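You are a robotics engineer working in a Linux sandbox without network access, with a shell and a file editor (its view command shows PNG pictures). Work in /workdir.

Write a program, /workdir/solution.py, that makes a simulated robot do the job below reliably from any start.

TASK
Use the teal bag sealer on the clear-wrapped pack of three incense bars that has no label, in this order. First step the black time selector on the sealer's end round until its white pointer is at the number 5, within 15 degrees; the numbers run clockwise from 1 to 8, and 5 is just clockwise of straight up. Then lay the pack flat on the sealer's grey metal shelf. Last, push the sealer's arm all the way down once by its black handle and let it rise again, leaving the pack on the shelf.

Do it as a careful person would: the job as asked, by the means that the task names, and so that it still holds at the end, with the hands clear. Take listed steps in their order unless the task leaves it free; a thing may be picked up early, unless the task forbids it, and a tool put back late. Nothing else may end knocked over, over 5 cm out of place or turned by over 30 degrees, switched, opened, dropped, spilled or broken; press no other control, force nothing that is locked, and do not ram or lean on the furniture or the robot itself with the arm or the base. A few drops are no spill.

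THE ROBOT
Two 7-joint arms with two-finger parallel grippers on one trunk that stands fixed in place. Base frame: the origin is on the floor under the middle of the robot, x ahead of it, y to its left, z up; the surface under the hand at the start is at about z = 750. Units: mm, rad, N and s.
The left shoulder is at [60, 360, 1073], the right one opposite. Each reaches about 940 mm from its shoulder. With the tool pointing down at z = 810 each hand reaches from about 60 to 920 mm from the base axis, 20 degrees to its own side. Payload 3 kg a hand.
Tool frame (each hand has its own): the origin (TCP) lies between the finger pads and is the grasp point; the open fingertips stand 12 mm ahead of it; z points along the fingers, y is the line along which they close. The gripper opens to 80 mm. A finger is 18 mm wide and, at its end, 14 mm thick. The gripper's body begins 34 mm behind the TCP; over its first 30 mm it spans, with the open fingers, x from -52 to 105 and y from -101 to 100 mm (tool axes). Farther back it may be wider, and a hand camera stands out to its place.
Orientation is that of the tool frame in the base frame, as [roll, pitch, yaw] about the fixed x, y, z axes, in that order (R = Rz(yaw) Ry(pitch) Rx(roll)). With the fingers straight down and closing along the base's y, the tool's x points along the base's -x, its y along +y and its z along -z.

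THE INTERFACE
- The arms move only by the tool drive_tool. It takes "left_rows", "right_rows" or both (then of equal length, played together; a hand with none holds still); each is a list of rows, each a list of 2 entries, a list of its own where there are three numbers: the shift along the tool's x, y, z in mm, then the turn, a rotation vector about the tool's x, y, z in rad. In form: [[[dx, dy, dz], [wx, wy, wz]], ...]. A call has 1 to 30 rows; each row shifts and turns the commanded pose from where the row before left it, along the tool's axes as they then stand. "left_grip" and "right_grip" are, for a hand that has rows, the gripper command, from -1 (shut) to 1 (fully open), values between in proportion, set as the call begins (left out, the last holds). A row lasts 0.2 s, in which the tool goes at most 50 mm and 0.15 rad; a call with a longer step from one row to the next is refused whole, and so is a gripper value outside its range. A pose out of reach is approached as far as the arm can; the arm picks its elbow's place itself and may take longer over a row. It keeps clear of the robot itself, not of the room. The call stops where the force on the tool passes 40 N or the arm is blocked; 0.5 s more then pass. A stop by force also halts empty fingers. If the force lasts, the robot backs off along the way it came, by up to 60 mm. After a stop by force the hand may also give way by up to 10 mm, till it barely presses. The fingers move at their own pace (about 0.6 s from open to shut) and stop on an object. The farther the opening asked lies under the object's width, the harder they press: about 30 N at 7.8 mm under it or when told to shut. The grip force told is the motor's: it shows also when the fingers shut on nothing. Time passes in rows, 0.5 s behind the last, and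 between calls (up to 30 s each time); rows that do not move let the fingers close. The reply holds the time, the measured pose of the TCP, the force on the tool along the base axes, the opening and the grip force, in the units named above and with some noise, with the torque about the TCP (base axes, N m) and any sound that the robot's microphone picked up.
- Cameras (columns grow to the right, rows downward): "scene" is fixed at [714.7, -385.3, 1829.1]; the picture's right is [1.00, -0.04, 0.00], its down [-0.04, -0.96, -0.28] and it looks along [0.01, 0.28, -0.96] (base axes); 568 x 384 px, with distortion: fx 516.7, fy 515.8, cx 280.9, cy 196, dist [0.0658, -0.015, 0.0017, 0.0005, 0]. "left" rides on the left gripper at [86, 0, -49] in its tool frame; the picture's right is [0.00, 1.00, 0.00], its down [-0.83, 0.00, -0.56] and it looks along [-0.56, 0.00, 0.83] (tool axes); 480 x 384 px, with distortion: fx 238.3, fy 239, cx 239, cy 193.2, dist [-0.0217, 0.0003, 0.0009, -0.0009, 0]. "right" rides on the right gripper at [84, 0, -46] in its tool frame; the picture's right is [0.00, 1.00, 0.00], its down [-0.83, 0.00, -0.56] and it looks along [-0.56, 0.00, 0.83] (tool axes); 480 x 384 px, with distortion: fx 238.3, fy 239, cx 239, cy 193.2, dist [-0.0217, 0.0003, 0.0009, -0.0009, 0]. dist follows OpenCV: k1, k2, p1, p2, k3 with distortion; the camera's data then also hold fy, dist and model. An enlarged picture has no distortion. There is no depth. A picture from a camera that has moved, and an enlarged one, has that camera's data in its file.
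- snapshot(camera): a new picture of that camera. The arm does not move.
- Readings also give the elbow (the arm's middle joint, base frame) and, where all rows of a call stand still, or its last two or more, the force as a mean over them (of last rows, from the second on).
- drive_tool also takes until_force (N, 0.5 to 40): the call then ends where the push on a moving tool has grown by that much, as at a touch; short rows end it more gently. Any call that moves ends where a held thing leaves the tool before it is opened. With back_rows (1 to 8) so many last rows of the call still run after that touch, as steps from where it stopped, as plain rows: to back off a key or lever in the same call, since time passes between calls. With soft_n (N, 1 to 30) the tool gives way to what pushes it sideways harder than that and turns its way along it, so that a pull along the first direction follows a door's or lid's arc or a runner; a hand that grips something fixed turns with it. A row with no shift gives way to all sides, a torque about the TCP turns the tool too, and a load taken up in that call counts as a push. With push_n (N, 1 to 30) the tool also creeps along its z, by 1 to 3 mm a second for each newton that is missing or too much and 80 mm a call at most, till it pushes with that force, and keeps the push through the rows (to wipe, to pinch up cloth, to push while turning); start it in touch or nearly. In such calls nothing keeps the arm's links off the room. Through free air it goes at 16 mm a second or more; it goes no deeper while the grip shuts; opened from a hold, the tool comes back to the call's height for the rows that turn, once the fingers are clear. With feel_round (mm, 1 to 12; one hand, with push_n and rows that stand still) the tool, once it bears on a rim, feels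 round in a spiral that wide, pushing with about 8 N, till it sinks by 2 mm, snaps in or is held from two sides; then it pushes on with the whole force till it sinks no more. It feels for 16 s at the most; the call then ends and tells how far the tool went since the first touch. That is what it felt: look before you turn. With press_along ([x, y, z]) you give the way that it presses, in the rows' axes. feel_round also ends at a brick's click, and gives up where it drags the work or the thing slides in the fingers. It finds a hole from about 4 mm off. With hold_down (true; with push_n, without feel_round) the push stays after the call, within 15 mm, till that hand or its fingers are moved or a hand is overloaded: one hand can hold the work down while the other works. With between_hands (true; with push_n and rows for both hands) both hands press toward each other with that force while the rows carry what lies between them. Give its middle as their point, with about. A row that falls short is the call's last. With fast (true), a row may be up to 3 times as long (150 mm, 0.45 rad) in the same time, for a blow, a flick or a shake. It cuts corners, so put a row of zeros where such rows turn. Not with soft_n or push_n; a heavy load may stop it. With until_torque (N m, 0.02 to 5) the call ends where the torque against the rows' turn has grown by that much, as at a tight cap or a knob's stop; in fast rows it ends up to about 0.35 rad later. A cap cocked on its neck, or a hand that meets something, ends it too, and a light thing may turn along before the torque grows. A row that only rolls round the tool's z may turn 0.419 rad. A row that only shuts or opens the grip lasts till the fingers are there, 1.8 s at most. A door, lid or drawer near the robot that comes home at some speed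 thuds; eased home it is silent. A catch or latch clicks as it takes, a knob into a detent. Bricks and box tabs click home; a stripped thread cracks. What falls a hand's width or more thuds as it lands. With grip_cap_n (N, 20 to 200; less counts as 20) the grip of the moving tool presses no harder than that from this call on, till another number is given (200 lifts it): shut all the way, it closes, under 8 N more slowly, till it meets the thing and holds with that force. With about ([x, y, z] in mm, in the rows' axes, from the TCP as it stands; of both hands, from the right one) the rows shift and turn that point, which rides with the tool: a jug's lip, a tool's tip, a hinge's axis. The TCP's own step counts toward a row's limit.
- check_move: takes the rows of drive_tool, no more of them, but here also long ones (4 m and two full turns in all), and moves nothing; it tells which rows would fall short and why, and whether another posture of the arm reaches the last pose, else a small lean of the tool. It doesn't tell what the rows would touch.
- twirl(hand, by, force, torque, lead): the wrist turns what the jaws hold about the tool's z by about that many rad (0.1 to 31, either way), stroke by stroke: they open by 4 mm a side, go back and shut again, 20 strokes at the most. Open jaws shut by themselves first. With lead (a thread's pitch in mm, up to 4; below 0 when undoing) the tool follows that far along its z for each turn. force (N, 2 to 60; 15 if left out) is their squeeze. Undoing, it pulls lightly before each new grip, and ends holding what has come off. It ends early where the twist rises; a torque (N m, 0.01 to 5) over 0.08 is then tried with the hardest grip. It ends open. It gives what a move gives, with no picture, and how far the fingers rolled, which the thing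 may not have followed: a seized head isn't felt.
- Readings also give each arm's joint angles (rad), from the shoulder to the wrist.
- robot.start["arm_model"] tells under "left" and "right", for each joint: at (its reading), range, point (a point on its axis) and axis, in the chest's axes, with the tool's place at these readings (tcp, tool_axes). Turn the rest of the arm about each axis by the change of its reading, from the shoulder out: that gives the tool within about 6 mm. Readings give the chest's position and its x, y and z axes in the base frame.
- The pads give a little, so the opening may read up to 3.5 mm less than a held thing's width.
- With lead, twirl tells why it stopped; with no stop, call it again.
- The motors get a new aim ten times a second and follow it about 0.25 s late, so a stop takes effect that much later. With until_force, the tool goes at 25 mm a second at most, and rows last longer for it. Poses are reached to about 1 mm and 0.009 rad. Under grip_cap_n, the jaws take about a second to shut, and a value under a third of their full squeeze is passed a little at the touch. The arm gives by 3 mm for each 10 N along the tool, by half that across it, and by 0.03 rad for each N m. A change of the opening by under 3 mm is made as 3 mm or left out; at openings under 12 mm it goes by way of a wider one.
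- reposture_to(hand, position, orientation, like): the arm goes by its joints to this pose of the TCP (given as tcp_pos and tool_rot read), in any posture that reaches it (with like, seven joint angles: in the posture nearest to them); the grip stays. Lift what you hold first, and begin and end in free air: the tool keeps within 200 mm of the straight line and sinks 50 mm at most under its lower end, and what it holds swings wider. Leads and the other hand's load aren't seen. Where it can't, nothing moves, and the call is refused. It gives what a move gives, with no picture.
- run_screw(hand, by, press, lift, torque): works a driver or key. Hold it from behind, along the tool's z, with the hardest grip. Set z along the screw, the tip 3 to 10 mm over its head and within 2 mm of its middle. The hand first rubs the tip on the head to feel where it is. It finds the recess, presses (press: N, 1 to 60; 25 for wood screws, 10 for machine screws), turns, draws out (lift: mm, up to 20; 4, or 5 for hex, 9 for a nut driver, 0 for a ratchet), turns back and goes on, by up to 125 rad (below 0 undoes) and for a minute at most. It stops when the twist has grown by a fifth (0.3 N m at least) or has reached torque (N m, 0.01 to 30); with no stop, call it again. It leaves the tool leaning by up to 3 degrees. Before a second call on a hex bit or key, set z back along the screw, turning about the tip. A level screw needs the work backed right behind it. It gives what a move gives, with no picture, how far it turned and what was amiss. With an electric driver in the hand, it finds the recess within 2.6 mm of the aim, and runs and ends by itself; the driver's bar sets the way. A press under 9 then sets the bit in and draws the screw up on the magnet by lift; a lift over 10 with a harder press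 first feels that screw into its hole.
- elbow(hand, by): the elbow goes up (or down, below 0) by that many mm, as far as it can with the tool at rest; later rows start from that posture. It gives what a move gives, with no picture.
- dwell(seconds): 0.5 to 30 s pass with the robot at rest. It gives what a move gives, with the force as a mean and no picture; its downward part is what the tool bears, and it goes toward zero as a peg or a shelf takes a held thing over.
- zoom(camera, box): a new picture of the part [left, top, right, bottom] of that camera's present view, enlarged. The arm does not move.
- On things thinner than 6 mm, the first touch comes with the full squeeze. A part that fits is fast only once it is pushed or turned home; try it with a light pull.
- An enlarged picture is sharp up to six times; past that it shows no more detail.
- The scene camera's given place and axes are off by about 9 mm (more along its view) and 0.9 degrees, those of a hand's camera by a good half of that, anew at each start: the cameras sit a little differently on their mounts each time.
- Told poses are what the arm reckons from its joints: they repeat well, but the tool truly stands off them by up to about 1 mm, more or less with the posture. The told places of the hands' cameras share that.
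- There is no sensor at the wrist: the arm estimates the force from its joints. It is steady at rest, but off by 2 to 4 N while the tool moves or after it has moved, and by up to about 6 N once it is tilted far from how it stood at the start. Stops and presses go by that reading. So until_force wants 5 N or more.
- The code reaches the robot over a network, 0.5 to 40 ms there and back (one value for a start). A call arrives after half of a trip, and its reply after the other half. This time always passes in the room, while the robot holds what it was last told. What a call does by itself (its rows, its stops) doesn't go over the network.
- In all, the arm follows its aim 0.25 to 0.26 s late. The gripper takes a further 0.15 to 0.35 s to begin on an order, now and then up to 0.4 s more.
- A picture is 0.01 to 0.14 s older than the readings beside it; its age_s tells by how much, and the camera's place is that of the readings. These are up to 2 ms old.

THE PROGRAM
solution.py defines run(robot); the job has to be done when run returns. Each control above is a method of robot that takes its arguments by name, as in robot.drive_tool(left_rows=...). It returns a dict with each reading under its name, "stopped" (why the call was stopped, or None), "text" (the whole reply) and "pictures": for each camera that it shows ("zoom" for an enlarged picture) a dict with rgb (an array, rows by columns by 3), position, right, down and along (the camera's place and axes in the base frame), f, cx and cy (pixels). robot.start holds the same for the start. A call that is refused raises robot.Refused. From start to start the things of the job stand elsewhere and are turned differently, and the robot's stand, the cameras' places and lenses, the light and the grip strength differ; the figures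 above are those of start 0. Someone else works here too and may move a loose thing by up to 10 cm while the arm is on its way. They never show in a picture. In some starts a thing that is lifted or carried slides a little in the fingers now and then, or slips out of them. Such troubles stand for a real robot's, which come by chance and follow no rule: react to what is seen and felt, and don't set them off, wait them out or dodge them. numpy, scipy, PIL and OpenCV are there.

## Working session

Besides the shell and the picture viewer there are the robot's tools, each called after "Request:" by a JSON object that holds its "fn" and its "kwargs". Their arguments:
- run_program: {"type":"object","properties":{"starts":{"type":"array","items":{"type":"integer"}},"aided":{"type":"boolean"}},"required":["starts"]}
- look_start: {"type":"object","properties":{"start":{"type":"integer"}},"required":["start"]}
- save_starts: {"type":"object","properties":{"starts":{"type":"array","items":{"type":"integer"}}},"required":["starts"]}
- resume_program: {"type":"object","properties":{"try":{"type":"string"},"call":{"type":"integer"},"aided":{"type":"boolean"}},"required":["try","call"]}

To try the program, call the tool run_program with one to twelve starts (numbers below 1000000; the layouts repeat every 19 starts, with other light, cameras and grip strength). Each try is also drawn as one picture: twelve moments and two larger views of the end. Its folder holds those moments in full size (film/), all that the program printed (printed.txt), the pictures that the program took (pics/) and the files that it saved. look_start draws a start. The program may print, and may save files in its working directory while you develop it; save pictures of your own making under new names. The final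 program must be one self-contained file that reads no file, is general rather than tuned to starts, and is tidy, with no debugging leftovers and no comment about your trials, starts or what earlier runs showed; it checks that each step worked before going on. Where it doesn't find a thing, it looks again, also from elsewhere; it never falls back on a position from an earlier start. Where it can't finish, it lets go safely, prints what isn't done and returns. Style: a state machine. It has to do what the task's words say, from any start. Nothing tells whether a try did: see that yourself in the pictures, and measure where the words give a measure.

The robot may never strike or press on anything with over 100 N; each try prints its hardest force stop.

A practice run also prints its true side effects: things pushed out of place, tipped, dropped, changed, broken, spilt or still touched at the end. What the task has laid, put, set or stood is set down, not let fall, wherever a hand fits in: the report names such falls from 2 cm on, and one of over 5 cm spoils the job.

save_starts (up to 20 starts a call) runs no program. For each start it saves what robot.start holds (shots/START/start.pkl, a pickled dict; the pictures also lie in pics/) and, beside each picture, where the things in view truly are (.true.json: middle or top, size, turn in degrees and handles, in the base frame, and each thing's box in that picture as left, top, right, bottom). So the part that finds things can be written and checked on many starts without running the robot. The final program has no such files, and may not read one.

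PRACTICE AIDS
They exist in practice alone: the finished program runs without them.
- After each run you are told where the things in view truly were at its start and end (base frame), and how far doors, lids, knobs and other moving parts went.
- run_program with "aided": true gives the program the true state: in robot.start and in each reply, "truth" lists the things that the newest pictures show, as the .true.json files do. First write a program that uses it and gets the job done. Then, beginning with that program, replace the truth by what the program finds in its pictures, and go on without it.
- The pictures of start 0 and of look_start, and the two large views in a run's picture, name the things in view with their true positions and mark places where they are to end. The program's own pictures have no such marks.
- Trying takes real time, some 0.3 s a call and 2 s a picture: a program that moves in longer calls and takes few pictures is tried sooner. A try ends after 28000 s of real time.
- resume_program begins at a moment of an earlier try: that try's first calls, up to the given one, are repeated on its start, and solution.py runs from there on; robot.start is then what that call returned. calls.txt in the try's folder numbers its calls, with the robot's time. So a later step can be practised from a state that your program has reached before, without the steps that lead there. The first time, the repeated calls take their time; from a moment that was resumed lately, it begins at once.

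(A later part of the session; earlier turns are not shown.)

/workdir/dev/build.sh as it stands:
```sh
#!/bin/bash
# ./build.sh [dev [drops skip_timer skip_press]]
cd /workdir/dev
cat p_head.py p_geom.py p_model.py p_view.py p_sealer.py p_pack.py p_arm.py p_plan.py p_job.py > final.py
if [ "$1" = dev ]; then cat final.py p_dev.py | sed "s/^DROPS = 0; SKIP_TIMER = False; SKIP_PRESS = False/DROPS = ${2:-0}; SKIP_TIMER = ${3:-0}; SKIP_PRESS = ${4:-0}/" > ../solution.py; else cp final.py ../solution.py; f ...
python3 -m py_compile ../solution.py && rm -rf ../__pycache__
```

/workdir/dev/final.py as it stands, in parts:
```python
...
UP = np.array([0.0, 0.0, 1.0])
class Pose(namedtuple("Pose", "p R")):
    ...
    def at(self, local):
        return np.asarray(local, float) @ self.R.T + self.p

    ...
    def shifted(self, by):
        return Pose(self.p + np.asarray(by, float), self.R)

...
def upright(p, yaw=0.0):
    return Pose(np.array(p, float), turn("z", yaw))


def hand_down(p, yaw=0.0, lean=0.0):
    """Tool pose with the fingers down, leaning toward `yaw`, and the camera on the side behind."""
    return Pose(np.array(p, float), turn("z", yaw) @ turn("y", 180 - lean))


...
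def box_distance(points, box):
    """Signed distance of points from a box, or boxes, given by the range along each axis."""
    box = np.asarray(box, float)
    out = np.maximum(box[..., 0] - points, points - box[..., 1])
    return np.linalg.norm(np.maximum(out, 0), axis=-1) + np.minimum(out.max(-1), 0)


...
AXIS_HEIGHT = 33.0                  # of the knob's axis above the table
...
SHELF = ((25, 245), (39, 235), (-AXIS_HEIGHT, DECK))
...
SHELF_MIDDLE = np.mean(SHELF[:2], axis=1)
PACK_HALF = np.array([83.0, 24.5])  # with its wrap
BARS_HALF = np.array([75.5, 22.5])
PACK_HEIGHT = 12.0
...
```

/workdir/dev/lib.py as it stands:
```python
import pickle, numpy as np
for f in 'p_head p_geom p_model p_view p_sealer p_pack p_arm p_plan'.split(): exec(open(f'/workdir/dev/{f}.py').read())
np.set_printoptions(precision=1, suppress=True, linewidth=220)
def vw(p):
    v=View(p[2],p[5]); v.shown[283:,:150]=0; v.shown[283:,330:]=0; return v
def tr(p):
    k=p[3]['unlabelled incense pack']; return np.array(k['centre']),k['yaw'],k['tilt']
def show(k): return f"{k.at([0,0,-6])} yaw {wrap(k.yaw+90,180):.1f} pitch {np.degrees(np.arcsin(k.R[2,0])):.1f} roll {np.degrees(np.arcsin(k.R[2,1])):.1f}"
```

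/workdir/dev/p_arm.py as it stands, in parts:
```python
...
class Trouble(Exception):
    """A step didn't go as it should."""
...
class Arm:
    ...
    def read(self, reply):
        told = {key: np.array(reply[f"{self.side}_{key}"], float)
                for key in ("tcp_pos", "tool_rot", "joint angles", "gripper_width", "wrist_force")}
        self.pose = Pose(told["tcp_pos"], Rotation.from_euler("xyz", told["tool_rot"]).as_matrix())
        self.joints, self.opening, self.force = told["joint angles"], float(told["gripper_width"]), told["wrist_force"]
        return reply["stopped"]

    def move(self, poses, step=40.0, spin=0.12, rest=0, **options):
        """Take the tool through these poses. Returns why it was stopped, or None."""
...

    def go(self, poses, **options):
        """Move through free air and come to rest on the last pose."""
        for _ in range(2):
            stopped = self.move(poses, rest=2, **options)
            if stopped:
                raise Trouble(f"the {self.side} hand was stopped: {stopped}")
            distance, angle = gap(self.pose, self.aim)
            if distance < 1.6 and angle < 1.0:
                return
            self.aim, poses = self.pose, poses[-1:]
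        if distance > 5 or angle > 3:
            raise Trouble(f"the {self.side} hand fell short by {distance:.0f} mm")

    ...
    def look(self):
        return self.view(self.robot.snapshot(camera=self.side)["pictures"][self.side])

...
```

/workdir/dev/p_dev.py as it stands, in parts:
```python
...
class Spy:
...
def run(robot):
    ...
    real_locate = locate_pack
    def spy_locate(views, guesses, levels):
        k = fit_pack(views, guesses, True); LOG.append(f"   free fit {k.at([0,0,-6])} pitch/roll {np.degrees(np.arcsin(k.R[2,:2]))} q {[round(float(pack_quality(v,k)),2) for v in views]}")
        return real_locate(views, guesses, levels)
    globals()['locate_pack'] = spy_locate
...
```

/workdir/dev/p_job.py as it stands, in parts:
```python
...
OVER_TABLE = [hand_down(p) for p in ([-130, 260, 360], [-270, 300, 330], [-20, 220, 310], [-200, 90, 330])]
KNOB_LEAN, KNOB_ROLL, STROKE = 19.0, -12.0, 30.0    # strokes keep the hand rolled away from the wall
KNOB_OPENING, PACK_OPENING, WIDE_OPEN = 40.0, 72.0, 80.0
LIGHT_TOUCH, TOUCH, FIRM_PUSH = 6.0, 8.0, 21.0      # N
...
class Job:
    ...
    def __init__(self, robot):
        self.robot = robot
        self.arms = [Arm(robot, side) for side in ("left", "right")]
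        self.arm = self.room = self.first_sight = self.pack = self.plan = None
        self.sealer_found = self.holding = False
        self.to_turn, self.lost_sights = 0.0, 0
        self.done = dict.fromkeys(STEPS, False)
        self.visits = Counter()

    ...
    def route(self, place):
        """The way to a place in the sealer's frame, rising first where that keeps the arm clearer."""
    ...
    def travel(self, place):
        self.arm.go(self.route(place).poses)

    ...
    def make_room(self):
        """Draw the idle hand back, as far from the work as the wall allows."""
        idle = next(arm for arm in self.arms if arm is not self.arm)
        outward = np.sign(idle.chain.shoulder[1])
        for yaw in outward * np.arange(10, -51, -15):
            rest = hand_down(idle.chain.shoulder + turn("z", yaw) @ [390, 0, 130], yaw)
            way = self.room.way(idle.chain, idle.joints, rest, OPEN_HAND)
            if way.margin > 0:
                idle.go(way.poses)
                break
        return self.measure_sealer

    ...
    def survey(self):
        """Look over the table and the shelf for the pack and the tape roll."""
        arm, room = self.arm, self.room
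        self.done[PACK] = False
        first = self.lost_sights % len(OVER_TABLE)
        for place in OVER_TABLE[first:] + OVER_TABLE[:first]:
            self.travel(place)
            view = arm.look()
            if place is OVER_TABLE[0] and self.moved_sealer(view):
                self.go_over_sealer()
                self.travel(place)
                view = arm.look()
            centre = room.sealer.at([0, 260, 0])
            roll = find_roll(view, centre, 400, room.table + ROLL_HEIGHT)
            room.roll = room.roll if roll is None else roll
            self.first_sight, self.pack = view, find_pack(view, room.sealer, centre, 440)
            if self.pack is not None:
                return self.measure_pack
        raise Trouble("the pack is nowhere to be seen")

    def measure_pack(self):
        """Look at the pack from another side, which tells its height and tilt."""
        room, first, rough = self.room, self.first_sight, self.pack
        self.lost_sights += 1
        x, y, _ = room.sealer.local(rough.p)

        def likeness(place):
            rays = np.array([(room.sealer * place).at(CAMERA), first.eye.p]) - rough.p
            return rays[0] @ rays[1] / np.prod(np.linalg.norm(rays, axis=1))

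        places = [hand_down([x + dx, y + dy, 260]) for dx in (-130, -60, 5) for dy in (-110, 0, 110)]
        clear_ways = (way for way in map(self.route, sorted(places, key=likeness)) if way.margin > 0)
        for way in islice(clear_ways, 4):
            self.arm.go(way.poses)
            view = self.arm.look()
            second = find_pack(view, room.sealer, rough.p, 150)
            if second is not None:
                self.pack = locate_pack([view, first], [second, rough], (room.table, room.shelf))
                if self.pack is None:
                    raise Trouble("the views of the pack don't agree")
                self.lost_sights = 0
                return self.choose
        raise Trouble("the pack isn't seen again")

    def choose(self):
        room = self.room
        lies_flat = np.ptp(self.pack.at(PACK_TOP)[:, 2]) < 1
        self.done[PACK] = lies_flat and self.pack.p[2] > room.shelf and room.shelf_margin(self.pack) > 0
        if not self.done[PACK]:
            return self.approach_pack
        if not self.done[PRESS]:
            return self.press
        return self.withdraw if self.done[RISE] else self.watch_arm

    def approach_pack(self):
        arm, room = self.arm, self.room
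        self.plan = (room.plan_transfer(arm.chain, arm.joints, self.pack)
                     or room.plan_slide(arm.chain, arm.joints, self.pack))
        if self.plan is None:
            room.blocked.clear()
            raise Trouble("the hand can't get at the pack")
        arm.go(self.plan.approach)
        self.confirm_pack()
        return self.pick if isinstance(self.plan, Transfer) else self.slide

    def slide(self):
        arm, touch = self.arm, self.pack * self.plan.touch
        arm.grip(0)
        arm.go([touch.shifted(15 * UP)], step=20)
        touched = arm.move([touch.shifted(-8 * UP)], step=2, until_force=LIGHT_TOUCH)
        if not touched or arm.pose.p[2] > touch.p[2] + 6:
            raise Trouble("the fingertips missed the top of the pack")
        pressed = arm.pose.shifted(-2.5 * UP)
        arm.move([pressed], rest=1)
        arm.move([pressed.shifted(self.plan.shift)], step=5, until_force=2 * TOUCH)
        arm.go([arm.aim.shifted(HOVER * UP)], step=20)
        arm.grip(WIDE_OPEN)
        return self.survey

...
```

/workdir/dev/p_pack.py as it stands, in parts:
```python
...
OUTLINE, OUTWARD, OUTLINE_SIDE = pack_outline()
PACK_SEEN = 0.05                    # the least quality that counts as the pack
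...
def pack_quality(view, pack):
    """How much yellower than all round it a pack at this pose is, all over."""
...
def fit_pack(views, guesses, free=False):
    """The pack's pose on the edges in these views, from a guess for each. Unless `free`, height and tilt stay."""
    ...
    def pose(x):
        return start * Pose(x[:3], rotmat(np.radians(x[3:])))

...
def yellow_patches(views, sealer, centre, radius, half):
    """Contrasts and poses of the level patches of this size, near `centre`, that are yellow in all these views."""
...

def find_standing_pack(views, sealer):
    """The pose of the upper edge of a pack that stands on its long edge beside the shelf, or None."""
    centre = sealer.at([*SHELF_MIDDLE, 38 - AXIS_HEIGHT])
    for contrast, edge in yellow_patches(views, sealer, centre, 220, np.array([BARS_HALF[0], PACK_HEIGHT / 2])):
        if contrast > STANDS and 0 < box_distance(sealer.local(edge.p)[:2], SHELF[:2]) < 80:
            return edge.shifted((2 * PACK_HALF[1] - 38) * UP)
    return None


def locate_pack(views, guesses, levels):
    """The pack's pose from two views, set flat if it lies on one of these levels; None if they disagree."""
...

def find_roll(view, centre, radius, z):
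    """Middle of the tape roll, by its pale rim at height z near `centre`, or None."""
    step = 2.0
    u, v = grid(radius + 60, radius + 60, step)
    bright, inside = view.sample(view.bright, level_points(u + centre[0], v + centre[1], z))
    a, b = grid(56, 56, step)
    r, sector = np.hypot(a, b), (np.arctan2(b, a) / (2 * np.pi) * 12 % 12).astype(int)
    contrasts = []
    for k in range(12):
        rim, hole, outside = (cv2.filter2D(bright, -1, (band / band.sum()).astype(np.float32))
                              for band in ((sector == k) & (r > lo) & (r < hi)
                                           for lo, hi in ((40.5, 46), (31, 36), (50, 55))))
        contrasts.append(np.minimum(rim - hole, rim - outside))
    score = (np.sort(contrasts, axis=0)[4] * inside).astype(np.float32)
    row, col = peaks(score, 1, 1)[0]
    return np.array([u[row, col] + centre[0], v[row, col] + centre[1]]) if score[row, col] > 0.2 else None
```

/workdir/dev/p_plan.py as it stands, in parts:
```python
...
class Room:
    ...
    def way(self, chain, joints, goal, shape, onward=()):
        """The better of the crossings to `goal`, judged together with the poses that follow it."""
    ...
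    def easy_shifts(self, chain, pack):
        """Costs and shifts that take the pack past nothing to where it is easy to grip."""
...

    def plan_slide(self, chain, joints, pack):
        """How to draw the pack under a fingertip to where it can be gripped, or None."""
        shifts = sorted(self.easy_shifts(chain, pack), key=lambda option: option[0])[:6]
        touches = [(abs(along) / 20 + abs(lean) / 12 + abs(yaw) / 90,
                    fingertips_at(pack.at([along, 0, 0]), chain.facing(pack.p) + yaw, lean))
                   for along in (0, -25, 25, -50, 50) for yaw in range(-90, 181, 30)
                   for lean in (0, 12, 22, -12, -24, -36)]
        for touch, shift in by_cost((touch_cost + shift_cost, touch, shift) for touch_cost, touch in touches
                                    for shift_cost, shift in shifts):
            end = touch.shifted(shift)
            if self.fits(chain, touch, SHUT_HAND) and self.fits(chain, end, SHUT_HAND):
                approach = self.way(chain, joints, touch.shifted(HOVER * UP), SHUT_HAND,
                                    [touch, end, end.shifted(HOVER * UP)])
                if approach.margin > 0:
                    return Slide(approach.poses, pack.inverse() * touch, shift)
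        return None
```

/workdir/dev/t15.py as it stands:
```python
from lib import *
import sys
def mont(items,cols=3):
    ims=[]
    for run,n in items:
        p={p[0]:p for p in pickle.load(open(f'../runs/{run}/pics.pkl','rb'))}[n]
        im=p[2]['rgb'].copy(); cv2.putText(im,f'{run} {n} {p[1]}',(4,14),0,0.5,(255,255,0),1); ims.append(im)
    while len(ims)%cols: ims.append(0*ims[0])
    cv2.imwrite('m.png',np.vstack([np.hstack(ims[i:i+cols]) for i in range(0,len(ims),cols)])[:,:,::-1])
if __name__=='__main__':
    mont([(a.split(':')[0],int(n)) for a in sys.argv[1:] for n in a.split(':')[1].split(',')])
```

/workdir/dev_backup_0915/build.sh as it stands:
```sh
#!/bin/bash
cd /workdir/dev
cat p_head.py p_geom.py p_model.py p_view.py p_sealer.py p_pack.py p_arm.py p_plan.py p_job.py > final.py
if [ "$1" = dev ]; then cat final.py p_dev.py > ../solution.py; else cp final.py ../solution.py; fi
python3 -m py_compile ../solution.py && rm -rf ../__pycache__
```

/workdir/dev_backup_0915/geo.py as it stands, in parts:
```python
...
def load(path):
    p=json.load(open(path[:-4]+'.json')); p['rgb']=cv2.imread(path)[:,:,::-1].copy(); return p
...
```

```bash
cd /workdir/dev; python3 - <<'E'
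s=open('p_pack.py').read()
a=s.index('def find_standing_pack('); b=s.index('def find_roll(')
s=s[:a]+'''def locate_pack(views, guesses, table, shelf):
    """The pack's pose from two views, set flat if it lies on the table or the shelf; None if they disagree."""
    pack = fit_pack(views, guesses, free=True)
    pitch, roll = np.degrees(np.arcsin(np.abs(pack.R[2, :2])))
    for level in (table, shelf):
        if abs(pack.p[2] - PACK_HEIGHT - level) < 9 and pitch < 6 and roll < 14:
            pack = fit_pack(views, [upright([*pack.p[:2], level + PACK_HEIGHT], pack.yaw)] * len(views))
    possible = pack.at(OUTLINE)[:, 2].min() > table
    return pack if possible and all(pack_quality(view, pack) > PACK_SEEN for view in views) else None


def find_standing_pack(views, sealer):
    """A frame in the upper edge of the pack if it stands on its other long edge beside the shelf, or None."""
    centre = sealer.at([*SHELF_MIDDLE, 1.7 * PACK_HALF[1] - AXIS_HEIGHT])
    for contrast, edge in yellow_patches(views, sealer, centre, 220, np.array([BARS_HALF[0], PACK_HEIGHT / 2])):
        if contrast > 0.08 and 0 < box_distance(sealer.local(edge.p)[:2], SHELF[:2]) < 80:
            return edge
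    return None


'''+s[b:]
open('p_pack.py','w').write(s)

s=open('p_plan.py').read()
s=s.replace('''    def plan_slide(self, chain, joints, pack):
        """How to draw the pack under a fingertip to where it can be gripped, or None."""
        shifts = sorted(self.easy_shifts(chain, pack), key=lambda option: option[0])[:6]
''','''    def away_from_shelf(self, point):
        local = self.sealer.local(point)[:2]
        outward = np.r_[local - np.clip(local, *np.transpose(SHELF[:2])), 0]
        return self.sealer.R @ outward / np.linalg.norm(outward)

    def plan_slide(self, chain, joints, pack, shifts):
        """How to draw the pack under a fingertip by one of these shifts, given with their costs, or None."""
        shifts = sorted(shifts, key=lambda option: option[0])[:6]
''')
open('p_plan.py','w').write(s)

s=open('p_arm.py').read()
s=s.replace('''    def go(self, poses, **options):
        """Move through free air and come to rest on the last pose."""''','''    def go(self, poses, slack=5.0, **options):
        """Move through free air and come to rest on the last pose, or at worst `slack` mm from it."""''')
s=s.replace('''        if distance > 5 or angle > 3:
            raise Trouble(f"the {self.side} hand fell short by {distance:.0f} mm")''','''        if distance > slack or angle > 0.6 * slack:
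            raise Trouble(f"the {self.side} hand fell short by {distance:.0f} mm and {angle:.0f} degrees")''')
open('p_arm.py','w').write(s)

s=open('p_job.py').read()
s=s.replace("KNOB_LEAN, KNOB_ROLL","OVER_SHELF = [hand_down(p) for p in ([-130, 260, 300], [-20, 330, 290], [20, 190, 300])]\nKNOB_LEAN, KNOB_ROLL",1)
s=s.replace("self.arm.go(self.route(place).poses)","self.arm.go(self.route(place).poses, slack=40)")
s=s.replace("self.arm.go(way.poses)\n            view","self.arm.go(way.poses, slack=40)\n            view")
s=s.replace("idle.go(way.poses)","idle.go(way.poses, slack=40)")
s=s.replace('''        raise Trouble("the pack is nowhere to be seen")''','''        return self.search_by_shelf''')
s=s.replace('''        self.lost_sights += 1
''','')
s=s.replace('''                self.pack = locate_pack([view, first], [second, rough], (room.table, room.shelf))
                if self.pack is None:
                    raise Trouble("the views of the pack don't agree")
                self.lost_sights = 0
                return self.choose
        raise Trouble("the pack isn't seen again")
''','''                self.pack = locate_pack([view, first], [second, rough], room.table, room.shelf)
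                return self.search_by_shelf if self.pack is None else self.choose
        return self.search_by_shelf

    def search_by_shelf(self):
        """The pack isn't seen lying anywhere. If it has fallen on its edge by the shelf, it is drawn over."""
        arm, room, views = self.arm, self.room, []
        self.failed_surveys += 1
        for place in OVER_SHELF:
            self.travel(place)
            views.append(arm.look())
        self.pack = find_standing_pack(views, room.sealer)
        if self.pack is None:
            return self.survey
        self.plan = room.plan_slide(arm.chain, arm.joints, self.pack, [(0, 55 * room.away_from_shelf(self.pack.p))])
        if self.plan is None:
            raise Trouble("the hand can't get at the standing pack")
        arm.go(self.plan.approach)
        return self.slide
''')
s=s.replace("self.lost_sights %","self.failed_surveys %").replace("self.to_turn, self.lost_sights","self.to_turn, self.failed_surveys")
s=s.replace('''    def choose(self):
        room = self.room
''','''    def choose(self):
        room, self.failed_surveys = self.room, 0
''')
s=s.replace("or room.plan_slide(arm.chain, arm.joints, self.pack))","or room.plan_slide(arm.chain, arm.joints, self.pack, room.easy_shifts(arm.chain, self.pack)))")
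s=s.replace('''        arm.go([touch.shifted(15 * UP)], step=20)
        touched = arm.move([touch.shifted(-8 * UP)], step=2, until_force=LIGHT_TOUCH)
        if not touched or arm.pose.p[2] > touch.p[2] + 6:
''','''        arm.go([touch.shifted(45 * UP)], step=20)
        if not arm.move([touch.shifted(-8 * UP)], step=2, until_force=LIGHT_TOUCH):
''')
s=s.replace('''    def slide(self):
''','''    def slide(self):
        """Draw the pack along under the shut fingertips."""
''')
open('p_job.py','w').write(s)
s=open('p_dev.py').read()
s=s.replace("def spy_locate(views, guesses, levels)","def spy_locate(views, guesses, *levels)").replace("real_locate(views, guesses, levels)","real_locate(views, guesses, *levels)")
open('p_dev.py','w').write(s)
E
grep -h "tilt [1-9]" ../runs/01[23]_start{8,10,11,12,13,14,16,17,18}/log.txt 2>/dev/null | grep -v "pitch/roll \[ *-\?0\. *-\?0\.\]" | cut -c1-170 | awk '!s[$NF $(NF-2)]++ || 1' | uniq | head -30;  ./build.sh dev 1 1 1
```

```text
   pack [542.8 -43.8 767.5] 9.2 pitch/roll [-2.2  3. ] local [ -5.2 265.7 -16.5] true [547.0, -44.0, 756.0] 99.0 tilt 1
   pack [601.7  -6.5 801.6] 80.9 pitch/roll [-25.8  -6.6] local [ 51.9 302.8  17.2] true [610.0, -11.0, 790.0] -7.0 tilt 24
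   pack [608.7  -7.2 791.9] 82.2 pitch/roll [-23.9  -9.3] local [ 58.9 302.2   7.5] true [610.0, -11.0, 790.0] -7.0 tilt 24
   pack [609.7  -8.6 792.7] 82.2 pitch/roll [-23.9  -9.3] local [ 59.9 300.7   8.3] true [610.0, -11.0, 790.0] -7.0 tilt 24
   pack [609.6  -7.8 792.3] 82.3 pitch/roll [-23.9  -9.3] local [ 59.8 301.5   7.9] true [610.0, -11.0, 790.0] -7.0 tilt 24
   pack [609.6  -7.8 792.3] 82.3 pitch/roll [-23.9  -9.3] local [ 59.8 301.5   7.9] true [684.0, -174.0, 840.0] -60.0 tilt 7
```

Request:
{"fn": "run_program", "kwargs": {"starts": [26,23,19,21,22], "aided": true}}

```text
start 26: the program ran to its end; ended at 156 s after 83 calls; force stops 0; side effects: sealer arm was not taken as far as it goes; picture: runs/014_start26/film.png
truly, at the start (base frame, mm): sealer time dial middle [742.0, -360.0, 783.0], turned to 38.6 degrees (shut 0.0, open 270.0); unlabelled incense pack middle [753.0, 14.0, 756.0], turned 1.0 degrees; sealer shelf top [885.0, -255.0, 812.0], turned -90.0 degrees; sealer arm middle [904.0, -360.0, 917.0], turned to -0.0 degrees (shut 0.0, open 30.0); packing tape roll middle [587.0, 79.0, 774.0], turned -90.0 degrees
truly, at the end (base frame, mm): sealer time dial middle [742.0, -360.0, 783.0], turned to 38.6 degrees (shut 0.0, open 270.0); unlabelled incense pack middle [883.0, -223.0, 818.0], turned 75.0 degrees; sealer shelf top [885.0, -255.0, 812.0], turned -90.0 degrees; sealer arm middle [904.0, -360.0, 917.0], turned to -0.0 degrees (shut 0.0, open 30.0); new cellophane bag middle [634.0, -132.0, 750.0]; new cellophane bag middle [638.0, -205.0, 750.0]; packing tape roll middle [587.0, 79.0, 774.0], turned -90.0 degrees
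truly, parts that move: sealer time dial turns from 0 (shut) to 270 (open) degrees: 38.6 at the start, 38.6 to 38.6 on the way, 38.6 at the end; sealer arm turns from 0 (shut) to 30 (open) degrees: -0 at the start, -0 to -0 on the way, -0 at the end
injected drop 11 from shelf
carry: drop
Done.
find_sealer@0 measure_sealer@1 read_timer@13 survey@16 pick@23 recover@32 survey@36 search_by_shelf@44 slide@51 survey@58 pick@65 survey@78

start 23: the program ran to its end; ended at 157 s after 85 calls; force stops 0; side effects: sealer arm was not taken as far as it goes; picture: runs/014_start23/film.png
truly, at the start (base frame, mm): sealer time dial middle [592.0, -360.0, 783.0], turned to 38.6 degrees (shut 0.0, open 270.0); unlabelled incense pack middle [529.0, -35.0, 756.0], turned 98.0 degrees; sealer shelf top [735.0, -255.0, 812.0], turned -90.0 degrees; sealer arm middle [754.0, -360.0, 917.0], turned to -0.0 degrees (shut 0.0, open 30.0); packing tape roll middle [437.0, 79.0, 774.0], turned -90.0 degrees
truly, at the end (base frame, mm): sealer time dial middle [592.0, -360.0, 783.0], turned to 38.6 degrees (shut 0.0, open 270.0); unlabelled incense pack middle [739.0, -226.0, 818.0], turned -105.0 degrees; sealer shelf top [735.0, -255.0, 812.0], turned -90.0 degrees; sealer arm middle [754.0, -360.0, 917.0], turned to -0.0 degrees (shut 0.0, open 30.0); new cellophane bag middle [488.0, -125.0, 750.0]; new cellophane bag middle [488.0, -205.0, 750.0]; packing tape roll middle [437.0, 79.0, 774.0], turned -90.0 degrees
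truly, parts that move: sealer time dial turns from 0 (shut) to 270 (open) degrees: 38.6 at the start, 38.6 to 38.6 on the way, 38.6 at the end; sealer arm turns from 0 (shut) to 30 (open) degrees: -0 at the start, -0 to -0 on the way, -0 at the end
pick: the pack isn't where it was
injected drop 22 from shelf
carry: drop
Done.
find_sealer@0 measure_sealer@1 read_timer@11 survey@14 pick@20 recover@24 survey@26 slide@32 survey@39 pick@45 recover@55 survey@59 pick@67 survey@80

start 19: the program ran to its end; ended at 107 s after 61 calls; force stops 0; side effects: sealer arm was not taken as far as it goes; picture: runs/014_start19/film.png
truly, at the start (base frame, mm): sealer time dial middle [742.0, -310.0, 783.0], turned to 38.6 degrees (shut 0.0, open 270.0); unlabelled incense pack middle [743.0, 15.0, 756.0], turned 84.0 degrees; sealer shelf top [885.0, -205.0, 812.0], turned -90.0 degrees; sealer arm middle [904.0, -310.0, 917.0], turned to -0.0 degrees (shut 0.0, open 30.0)
truly, at the end (base frame, mm): sealer time dial middle [742.0, -310.0, 783.0], turned to 38.6 degrees (shut 0.0, open 270.0); unlabelled incense pack middle [887.0, -175.0, 818.0], turned 76.0 degrees; sealer shelf top [885.0, -205.0, 812.0], turned -90.0 degrees; sealer arm middle [904.0, -310.0, 917.0], turned to -0.0 degrees (shut 0.0, open 30.0); new cellophane bag middle [637.0, -75.0, 750.0]; new cellophane bag middle [638.0, -155.0, 750.0]; packing tape roll middle [587.0, 129.0, 774.0], turned -90.0 degrees
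truly, parts that move: sealer time dial turns from 0 (shut) to 270 (open) degrees: 38.6 at the start, 38.6 to 38.6 on the way, 38.6 at the end; sealer arm turns from 0 (shut) to 30 (open) degrees: -0 at the start, -0 to -0 on the way, -0 at the end
injected drop 27 from shelf
carry: drop
Done.
find_sealer@0 measure_sealer@1 read_timer@11 survey@14 pick@20 recover@30 survey@34 pick@41 survey@56

start 21: the program ran to its end; ended at 106 s after 58 calls; force stops 0; side effects: sealer arm was not taken as far as it goes; picture: runs/014_start21/film.png
truly, at the start (base frame, mm): sealer time dial middle [742.0, -310.0, 783.0], turned to 38.6 degrees (shut 0.0, open 270.0); unlabelled incense pack middle [700.0, 21.0, 756.0], turned -105.0 degrees; sealer shelf top [885.0, -205.0, 812.0], turned -90.0 degrees; sealer arm middle [904.0, -310.0, 917.0], turned to -0.0 degrees (shut 0.0, open 30.0)
truly, at the end (base frame, mm): sealer time dial middle [742.0, -310.0, 783.0], turned to 38.6 degrees (shut 0.0, open 270.0); unlabelled incense pack middle [825.0, -175.0, 818.0], turned -180.0 degrees; sealer shelf top [885.0, -205.0, 812.0], turned -90.0 degrees; sealer arm middle [904.0, -310.0, 917.0], turned to -0.0 degrees (shut 0.0, open 30.0); new cellophane bag middle [638.0, -75.0, 750.0]; new cellophane bag middle [638.0, -155.0, 750.0]; packing tape roll middle [587.0, 129.0, 774.0], turned -90.0 degrees
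truly, parts that move: sealer time dial turns from 0 (shut) to 270 (open) degrees: 38.6 at the start, 38.6 to 38.6 on the way, 38.6 at the end; sealer arm turns from 0 (shut) to 30 (open) degrees: -0 at the start, -0 to -0 on the way, -0 at the end
injected drop -4 from shelf
carry: drop
Done.
find_sealer@0 measure_sealer@1 read_timer@11 survey@14 pick@20 recover@29 survey@33 pick@39 survey@52

start 22: the program ran to its end; ended at 136 s after 77 calls; force stops 0; side effects: sealer arm was not taken as far as it goes; picture: runs/014_start22/film.png
truly, at the start (base frame, mm): sealer time dial middle [642.0, -310.0, 783.0], turned to 38.6 degrees (shut 0.0, open 270.0); unlabelled incense pack middle [585.0, 47.0, 756.0], turned 3.0 degrees; sealer shelf top [785.0, -205.0, 812.0], turned -90.0 degrees; sealer arm middle [804.0, -310.0, 917.0], turned to -0.0 degrees (shut 0.0, open 30.0)
truly, at the end (base frame, mm): sealer time dial middle [642.0, -310.0, 783.0], turned to 38.6 degrees (shut 0.0, open 270.0); unlabelled incense pack middle [783.0, -172.0, 818.0], turned 60.0 degrees; sealer shelf top [785.0, -205.0, 812.0], turned -90.0 degrees; sealer arm middle [804.0, -310.0, 917.0], turned to -0.0 degrees (shut 0.0, open 30.0); new cellophane bag middle [538.0, -75.0, 750.0]; new cellophane bag middle [538.0, -155.0, 750.0]; packing tape roll middle [487.0, 129.0, 774.0], turned -90.0 degrees
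truly, parts that move: sealer time dial turns from 0 (shut) to 270 (open) degrees: 38.6 at the start, 38.6 to 38.6 on the way, 38.6 at the end; sealer arm turns from 0 (shut) to 30 (open) degrees: -0 at the start, -0 to -0 on the way, -0 at the end
measure_sealer: the number plate isn't where it should be
measure_sealer: the number plate isn't where it should be
measure_sealer: the number plate isn't where it should be
injected drop 35 from shelf
carry: drop
Done.
find_sealer@0 measure_sealer@1 recover@5 measure_sealer@7 recover@11 measure_sealer@13 recover@17 measure_sealer@19 read_timer@29 survey@32 pick@39 recover@48 survey@52 pick@58 survey@71
```

```bash
cd /workdir/dev; grep -A2 -E "^  24 snap" ../runs/014_start23/log.txt | cut -c1-170; sed -n 1,45p ../runs/014_start22/log.txt | grep -E "snapshot|zoom|sealer err" | cut -c1-100; python3 - <<'E'
import pickle
print([(p[0],p[1],p[2]['rgb'].shape) for p in pickle.load(open('../runs/014_start22/pics.pkl','rb'))][:12])
E
python3 t15.py 014_start22:3,5,11,17,23,25
```

```text
  24 snapshot right
   sealer err [-0.7 -0.1  1.3] -0.1 dial 38.6 roll [435.9  77.9] true [437.0, 79.0, 774.0]
   pack [525.2 -35.1 763.3] 7.7 pitch/roll [-0.  0.] local [-74.8 324.9 -21. ] true [453.0, -17.0, 756.0] 98.0 tilt 0
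   sealer err [ 0.5 -3.8  0. ] 0.2 dial 38.6 roll None true None
   sealer err [ 0.5 -3.8  0. ] 0.2 dial 38.6 roll None true None
  3 snapshot right
  5 zoom right
   sealer err [ 0.5 -3.8  0. ] 0.2 dial 38.6 roll None true None
   sealer err [ 0.5 -3.8  0. ] 0.2 dial 38.6 roll None true None
  9 snapshot right
  11 zoom right
   sealer err [ 0.5 -3.8  0. ] 0.2 dial 38.6 roll None true None
   sealer err [ 0.5 -3.8  0. ] 0.2 dial 38.6 roll None true None
  15 snapshot right
  17 zoom right
   sealer err [ 0.5 -3.8  0. ] 0.2 dial 38.6 roll None true None
   sealer err [ 0.5 -3.8  0. ] 0.2 dial 38.6 roll None true None
  21 snapshot right
  23 zoom right
  25 zoom right
  27 zoom right
[(3, 'measure_sealer', (384, 480, 3)), (5, 'measure_sealer', (384, 480, 3)), (9, 'measure_sealer', (384, 480, 3)), (11, 'measure_sealer', (384, 480, 3)), (15, 'measure_sealer', (384, 480, 3)), (17, 'measure_sealer', (384, 480, 3)), (21, 'measure_sealer', (384, 480, 3)), (23, 'measure_sealer', (384, 480, 3)), (25, 'measure_sealer', (384, 480, 3)), (27, 'measure_sealer', (384, 480, 3)), (29, 'measure_sealer', (384, 480, 3)), (31, 'read_timer', (384, 480, 3))]
```

View /workdir/dev/m.png

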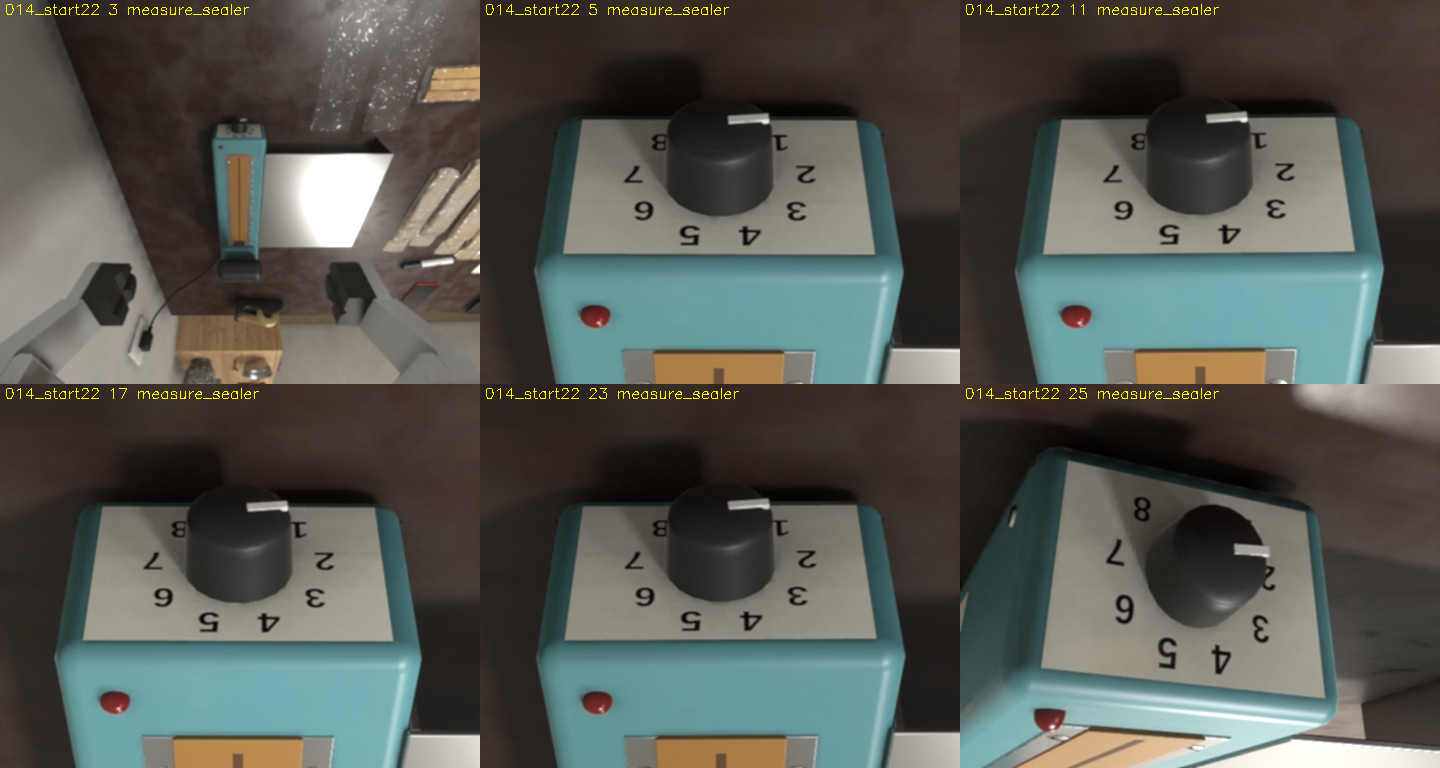

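```bash
cd /workdir/dev; cat build.sh; wc -l p_*.py; cat p_head.py p_geom.py p_model.py p_view.py
```

```text
#!/bin/bash
# ./build.sh [dev [drops skip_timer skip_press]]
cd /workdir/dev
cat p_head.py p_geom.py p_model.py p_view.py p_sealer.py p_pack.py p_arm.py p_plan.py p_job.py > final.py
if [ "$1" = dev ]; then cat final.py p_dev.py | sed "s/^DROPS = 0; SKIP_TIMER = False; SKIP_PRESS = False/DROPS = ${2:-0}; SKIP_TIMER = ${3:-0}; SKIP_PRESS = ${4:-0}/" > ../solution.py; else cp final.py ../solution.py; fi
python3 -m py_compile ../solution.py && rm -rf ../__pycache__
  134 p_arm.py
   67 p_dev.py
   68 p_geom.py
   13 p_head.py
  374 p_job.py
   32 p_model.py
  166 p_pack.py
  192 p_plan.py
   59 p_plate.py
  163 p_sealer.py
   90 p_view.py
 1358 total
"""Set the bag sealer's time selector to 5, lay the unlabelled pack on its shelf, press its arm once.

Lengths are in mm. The sealer's frame has its origin where the knob's axis leaves the number plate,
x along the sealer toward its hinge, y toward the shelf and z up.
"""
from collections import Counter, namedtuple
from itertools import islice, product

import cv2
import numpy as np
from scipy.optimize import least_squares
from scipy.spatial.transform import Rotation

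# ---------------------------------------------------------------- geometry

UP = np.array([0.0, 0.0, 1.0])


class Pose(namedtuple("Pose", "p R")):
    """A frame: its origin p and its axes as the columns of R."""

    def at(self, local):
        return np.asarray(local, float) @ self.R.T + self.p

    def local(self, points):
        return (np.asarray(points, float) - self.p) @ self.R

    def __mul__(self, other):
        return Pose(self.at(other.p), self.R @ other.R)

    def shifted(self, by):
        return Pose(self.p + np.asarray(by, float), self.R)

    def inverse(self):
        return Pose(-self.p @ self.R, self.R.T)

    @property
    def yaw(self):
        return np.degrees(np.arctan2(self.R[1, 0], self.R[0, 0]))


def turn(axis, degrees):
    c, s = np.cos(np.radians(degrees)), np.sin(np.radians(degrees))
    i, j = {"x": (1, 2), "y": (2, 0), "z": (0, 1)}[axis]
    R = np.eye(3)
    R[i, i], R[i, j], R[j, i], R[j, j] = c, -s, s, c
    return R


def upright(p, yaw=0.0):
    return Pose(np.array(p, float), turn("z", yaw))


def hand_down(p, yaw=0.0, lean=0.0):
    """Tool pose with the fingers down, leaning toward `yaw`, and the camera on the side behind."""
    return Pose(np.array(p, float), turn("z", yaw) @ turn("y", 180 - lean))


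def rotvec(R):
    return Rotation.from_matrix(R).as_rotvec()


def rotmat(vector):
    return Rotation.from_rotvec(vector).as_matrix()


def wrap(degrees, period=360.0):
    return (degrees + period / 2) % period - period / 2


def corners(xs, ys, zs):
    return np.array(list(product(xs, ys, zs)), float)


def box_distance(points, box):
    """Signed distance of points from a box, or boxes, given by the range along each axis."""
    box = np.asarray(box, float)
    out = np.maximum(box[..., 0] - points, points - box[..., 1])
    return np.linalg.norm(np.maximum(out, 0), axis=-1) + np.minimum(out.max(-1), 0)


# ---------------------------------------------------------------- the things of the job

TABLE_Z = 750.0
AXIS_HEIGHT = 33.0                  # of the knob's axis above the table
DECK = 29.0                         # top of the sealer's body and shelf, above the knob's axis
PLATE_HALF = np.array([33.1, 23.1])
PLATE_CORNERS = corners([0], [-PLATE_HALF[0], PLATE_HALF[0]], [-PLATE_HALF[1], PLATE_HALF[1]])
KNOB_WIDTH, KNOB_LENGTH = 24.0, 16.5
NUMBER_FIVE = 270 / 7 / 2           # degrees clockwise of straight up: eight numbers span 270
HINGE = np.array([297.0, 0.0, 46.0])
ARM_SWING = 30.0
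HANDLE_SPOT = np.array([-252.0, 0.0, 29.0])     # middle of the handle's top, in the arm's frame
WALL_Y = -245.0                     # the wall runs along the table on the side away from the shelf
BARE_TABLE = ((-260, 75), (275, 490))   # between the empty bags, the labelled packs and the paper

BODY = ((0, 320), (-38, 38), (-28, DECK))
HINGE_BLOCK = ((262, 320), (-22, 22), (DECK, 60))
SHELF = ((25, 245), (39, 235), (-AXIS_HEIGHT, DECK))
ARM_BAR = ((-288, 0), (-16, 16), (-10, 10))
HANDLE = ((-292, -212), (-25, 25), (9, 29))
SHELF_MIDDLE = np.mean(SHELF[:2], axis=1)

PACK_HALF = np.array([83.0, 24.5])  # with its wrap
BARS_HALF = np.array([75.5, 22.5])
PACK_HEIGHT = 12.0
ROLL_RADIUS, ROLL_HEIGHT = 47.5, 48.0


def arm_frame(raised=ARM_SWING):
    return Pose(HINGE, turn("y", raised))


# ---------------------------------------------------------------- pictures

class View:
    """A picture and its camera. `fix` corrects the told camera: a shift and a turn in its own axes."""

    def __init__(self, picture, fix=None):
        self.rgb = blur(picture["rgb"], 0.7)
        self.size = np.array(self.rgb.shape[1::-1])
        self.shown = np.ones(self.rgb.shape[:2], np.uint8)      # 0 where the fingers are in the way
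        r, g, b = np.moveaxis(np.log(self.rgb + 10), -1, 0)
        self.bright = (r + g + b) / 3
        self.green, self.blue = g - r, b - g
        self.yellow = np.log(self.rgb + 45) @ np.float32([0.5, 0.5, -1])
        self.focal = np.array([picture["f"], picture.get("fy", picture["f"])], float)
        self.middle = np.array([picture["cx"], picture["cy"]], float)
        self.dist = np.array(picture.get("dist", np.zeros(5)), float)
        axes = np.array([picture[k] for k in ("right", "down", "along")], float).T
        self.eye = Pose(np.array(picture["position"], float), axes)
        if fix is not None:
            self.eye = self.eye * Pose(fix[:3], rotmat(fix[3:]))

    def project(self, points):
        """Pixels of points; those behind or far beside the camera land outside the picture."""
        c = self.eye.local(points)
        depth = np.maximum(c[..., 2], np.hypot(c[..., 0], c[..., 1]) / 2 + 1e-6)
        x, y = c[..., 0] / depth, c[..., 1] / depth
        k1, k2, p1, p2, k3 = self.dist
        r2 = np.minimum(x * x + y * y, 2.0)
        radial = 1 + r2 * (k1 + r2 * (k2 + r2 * k3))
        u = x * radial + 2 * p1 * x * y + p2 * (r2 + 2 * x * x)
        v = y * radial + 2 * p2 * x * y + p1 * (r2 + 2 * y * y)
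        return np.stack([u, v], -1) * self.focal + self.middle

    def on_level(self, pixels, z):
        """Where the rays through these pixels meet the level plane at height z."""
        flat = ((np.asarray(pixels, float) - self.middle) / self.focal).reshape(-1, 1, 2)
        flat = cv2.undistortPoints(flat, np.eye(3), self.dist).reshape(-1, 2)
        rays = np.c_[flat, np.ones(len(flat))] @ self.eye.R.T
        return self.eye.p + rays * ((z - self.eye.p[2]) / np.minimum(rays[:, 2:], -1e-3))

    def sample(self, image, points):
        """Values of one of this view's maps at a raster of points, and which of them it shows."""
        uv = self.project(points).astype(np.float32)
        inside = cv2.remap(self.shown, uv, None, cv2.INTER_NEAREST) > 0
        return cv2.remap(image, uv, None, cv2.INTER_LINEAR, borderMode=cv2.BORDER_REPLICATE), inside


def grid(half_u, half_v, step):
    """Coordinates of a raster about zero: u along its columns, v along its rows."""
    u, v = (np.arange(-round(h / step), round(h / step) + 1) * step for h in (half_u, half_v))
    return np.meshgrid(u, v)


def blur(image, sigma):
    return cv2.GaussianBlur(np.asarray(image, np.float32), (0, 0), sigma)


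def ramp(x, low, high):
    return np.clip((x - low) / (high - low), 0, 1)


def climb(score, start, steps, halvings):
    """Pattern search for the greatest score near `start`."""
    best, steps = np.array(start, float), np.array(steps, float)
    value = score(best)
    for _ in range(halvings):
        for _ in range(15):
            tries = best + np.vstack([np.diag(steps), -np.diag(steps)])
            values = [score(t) for t in tries]
            if max(values) <= value:
                break
            best, value = tries[np.argmax(values)], max(values)
        steps /= 2
    return best, value


def peaks(score, count, spacing):
    """Row and column of the highest maxima that lie at least `spacing` cells apart."""
    score, found = score.copy(), []
    for _ in range(count):
        _, _, _, (col, row) = cv2.minMaxLoc(score)
        found.append((row, col))
        cv2.circle(score, (col, row), spacing, -9.0, -1)
    return found


def level_points(u, v, z):
    return np.stack(np.broadcast_arrays(u, v, z), -1)
```

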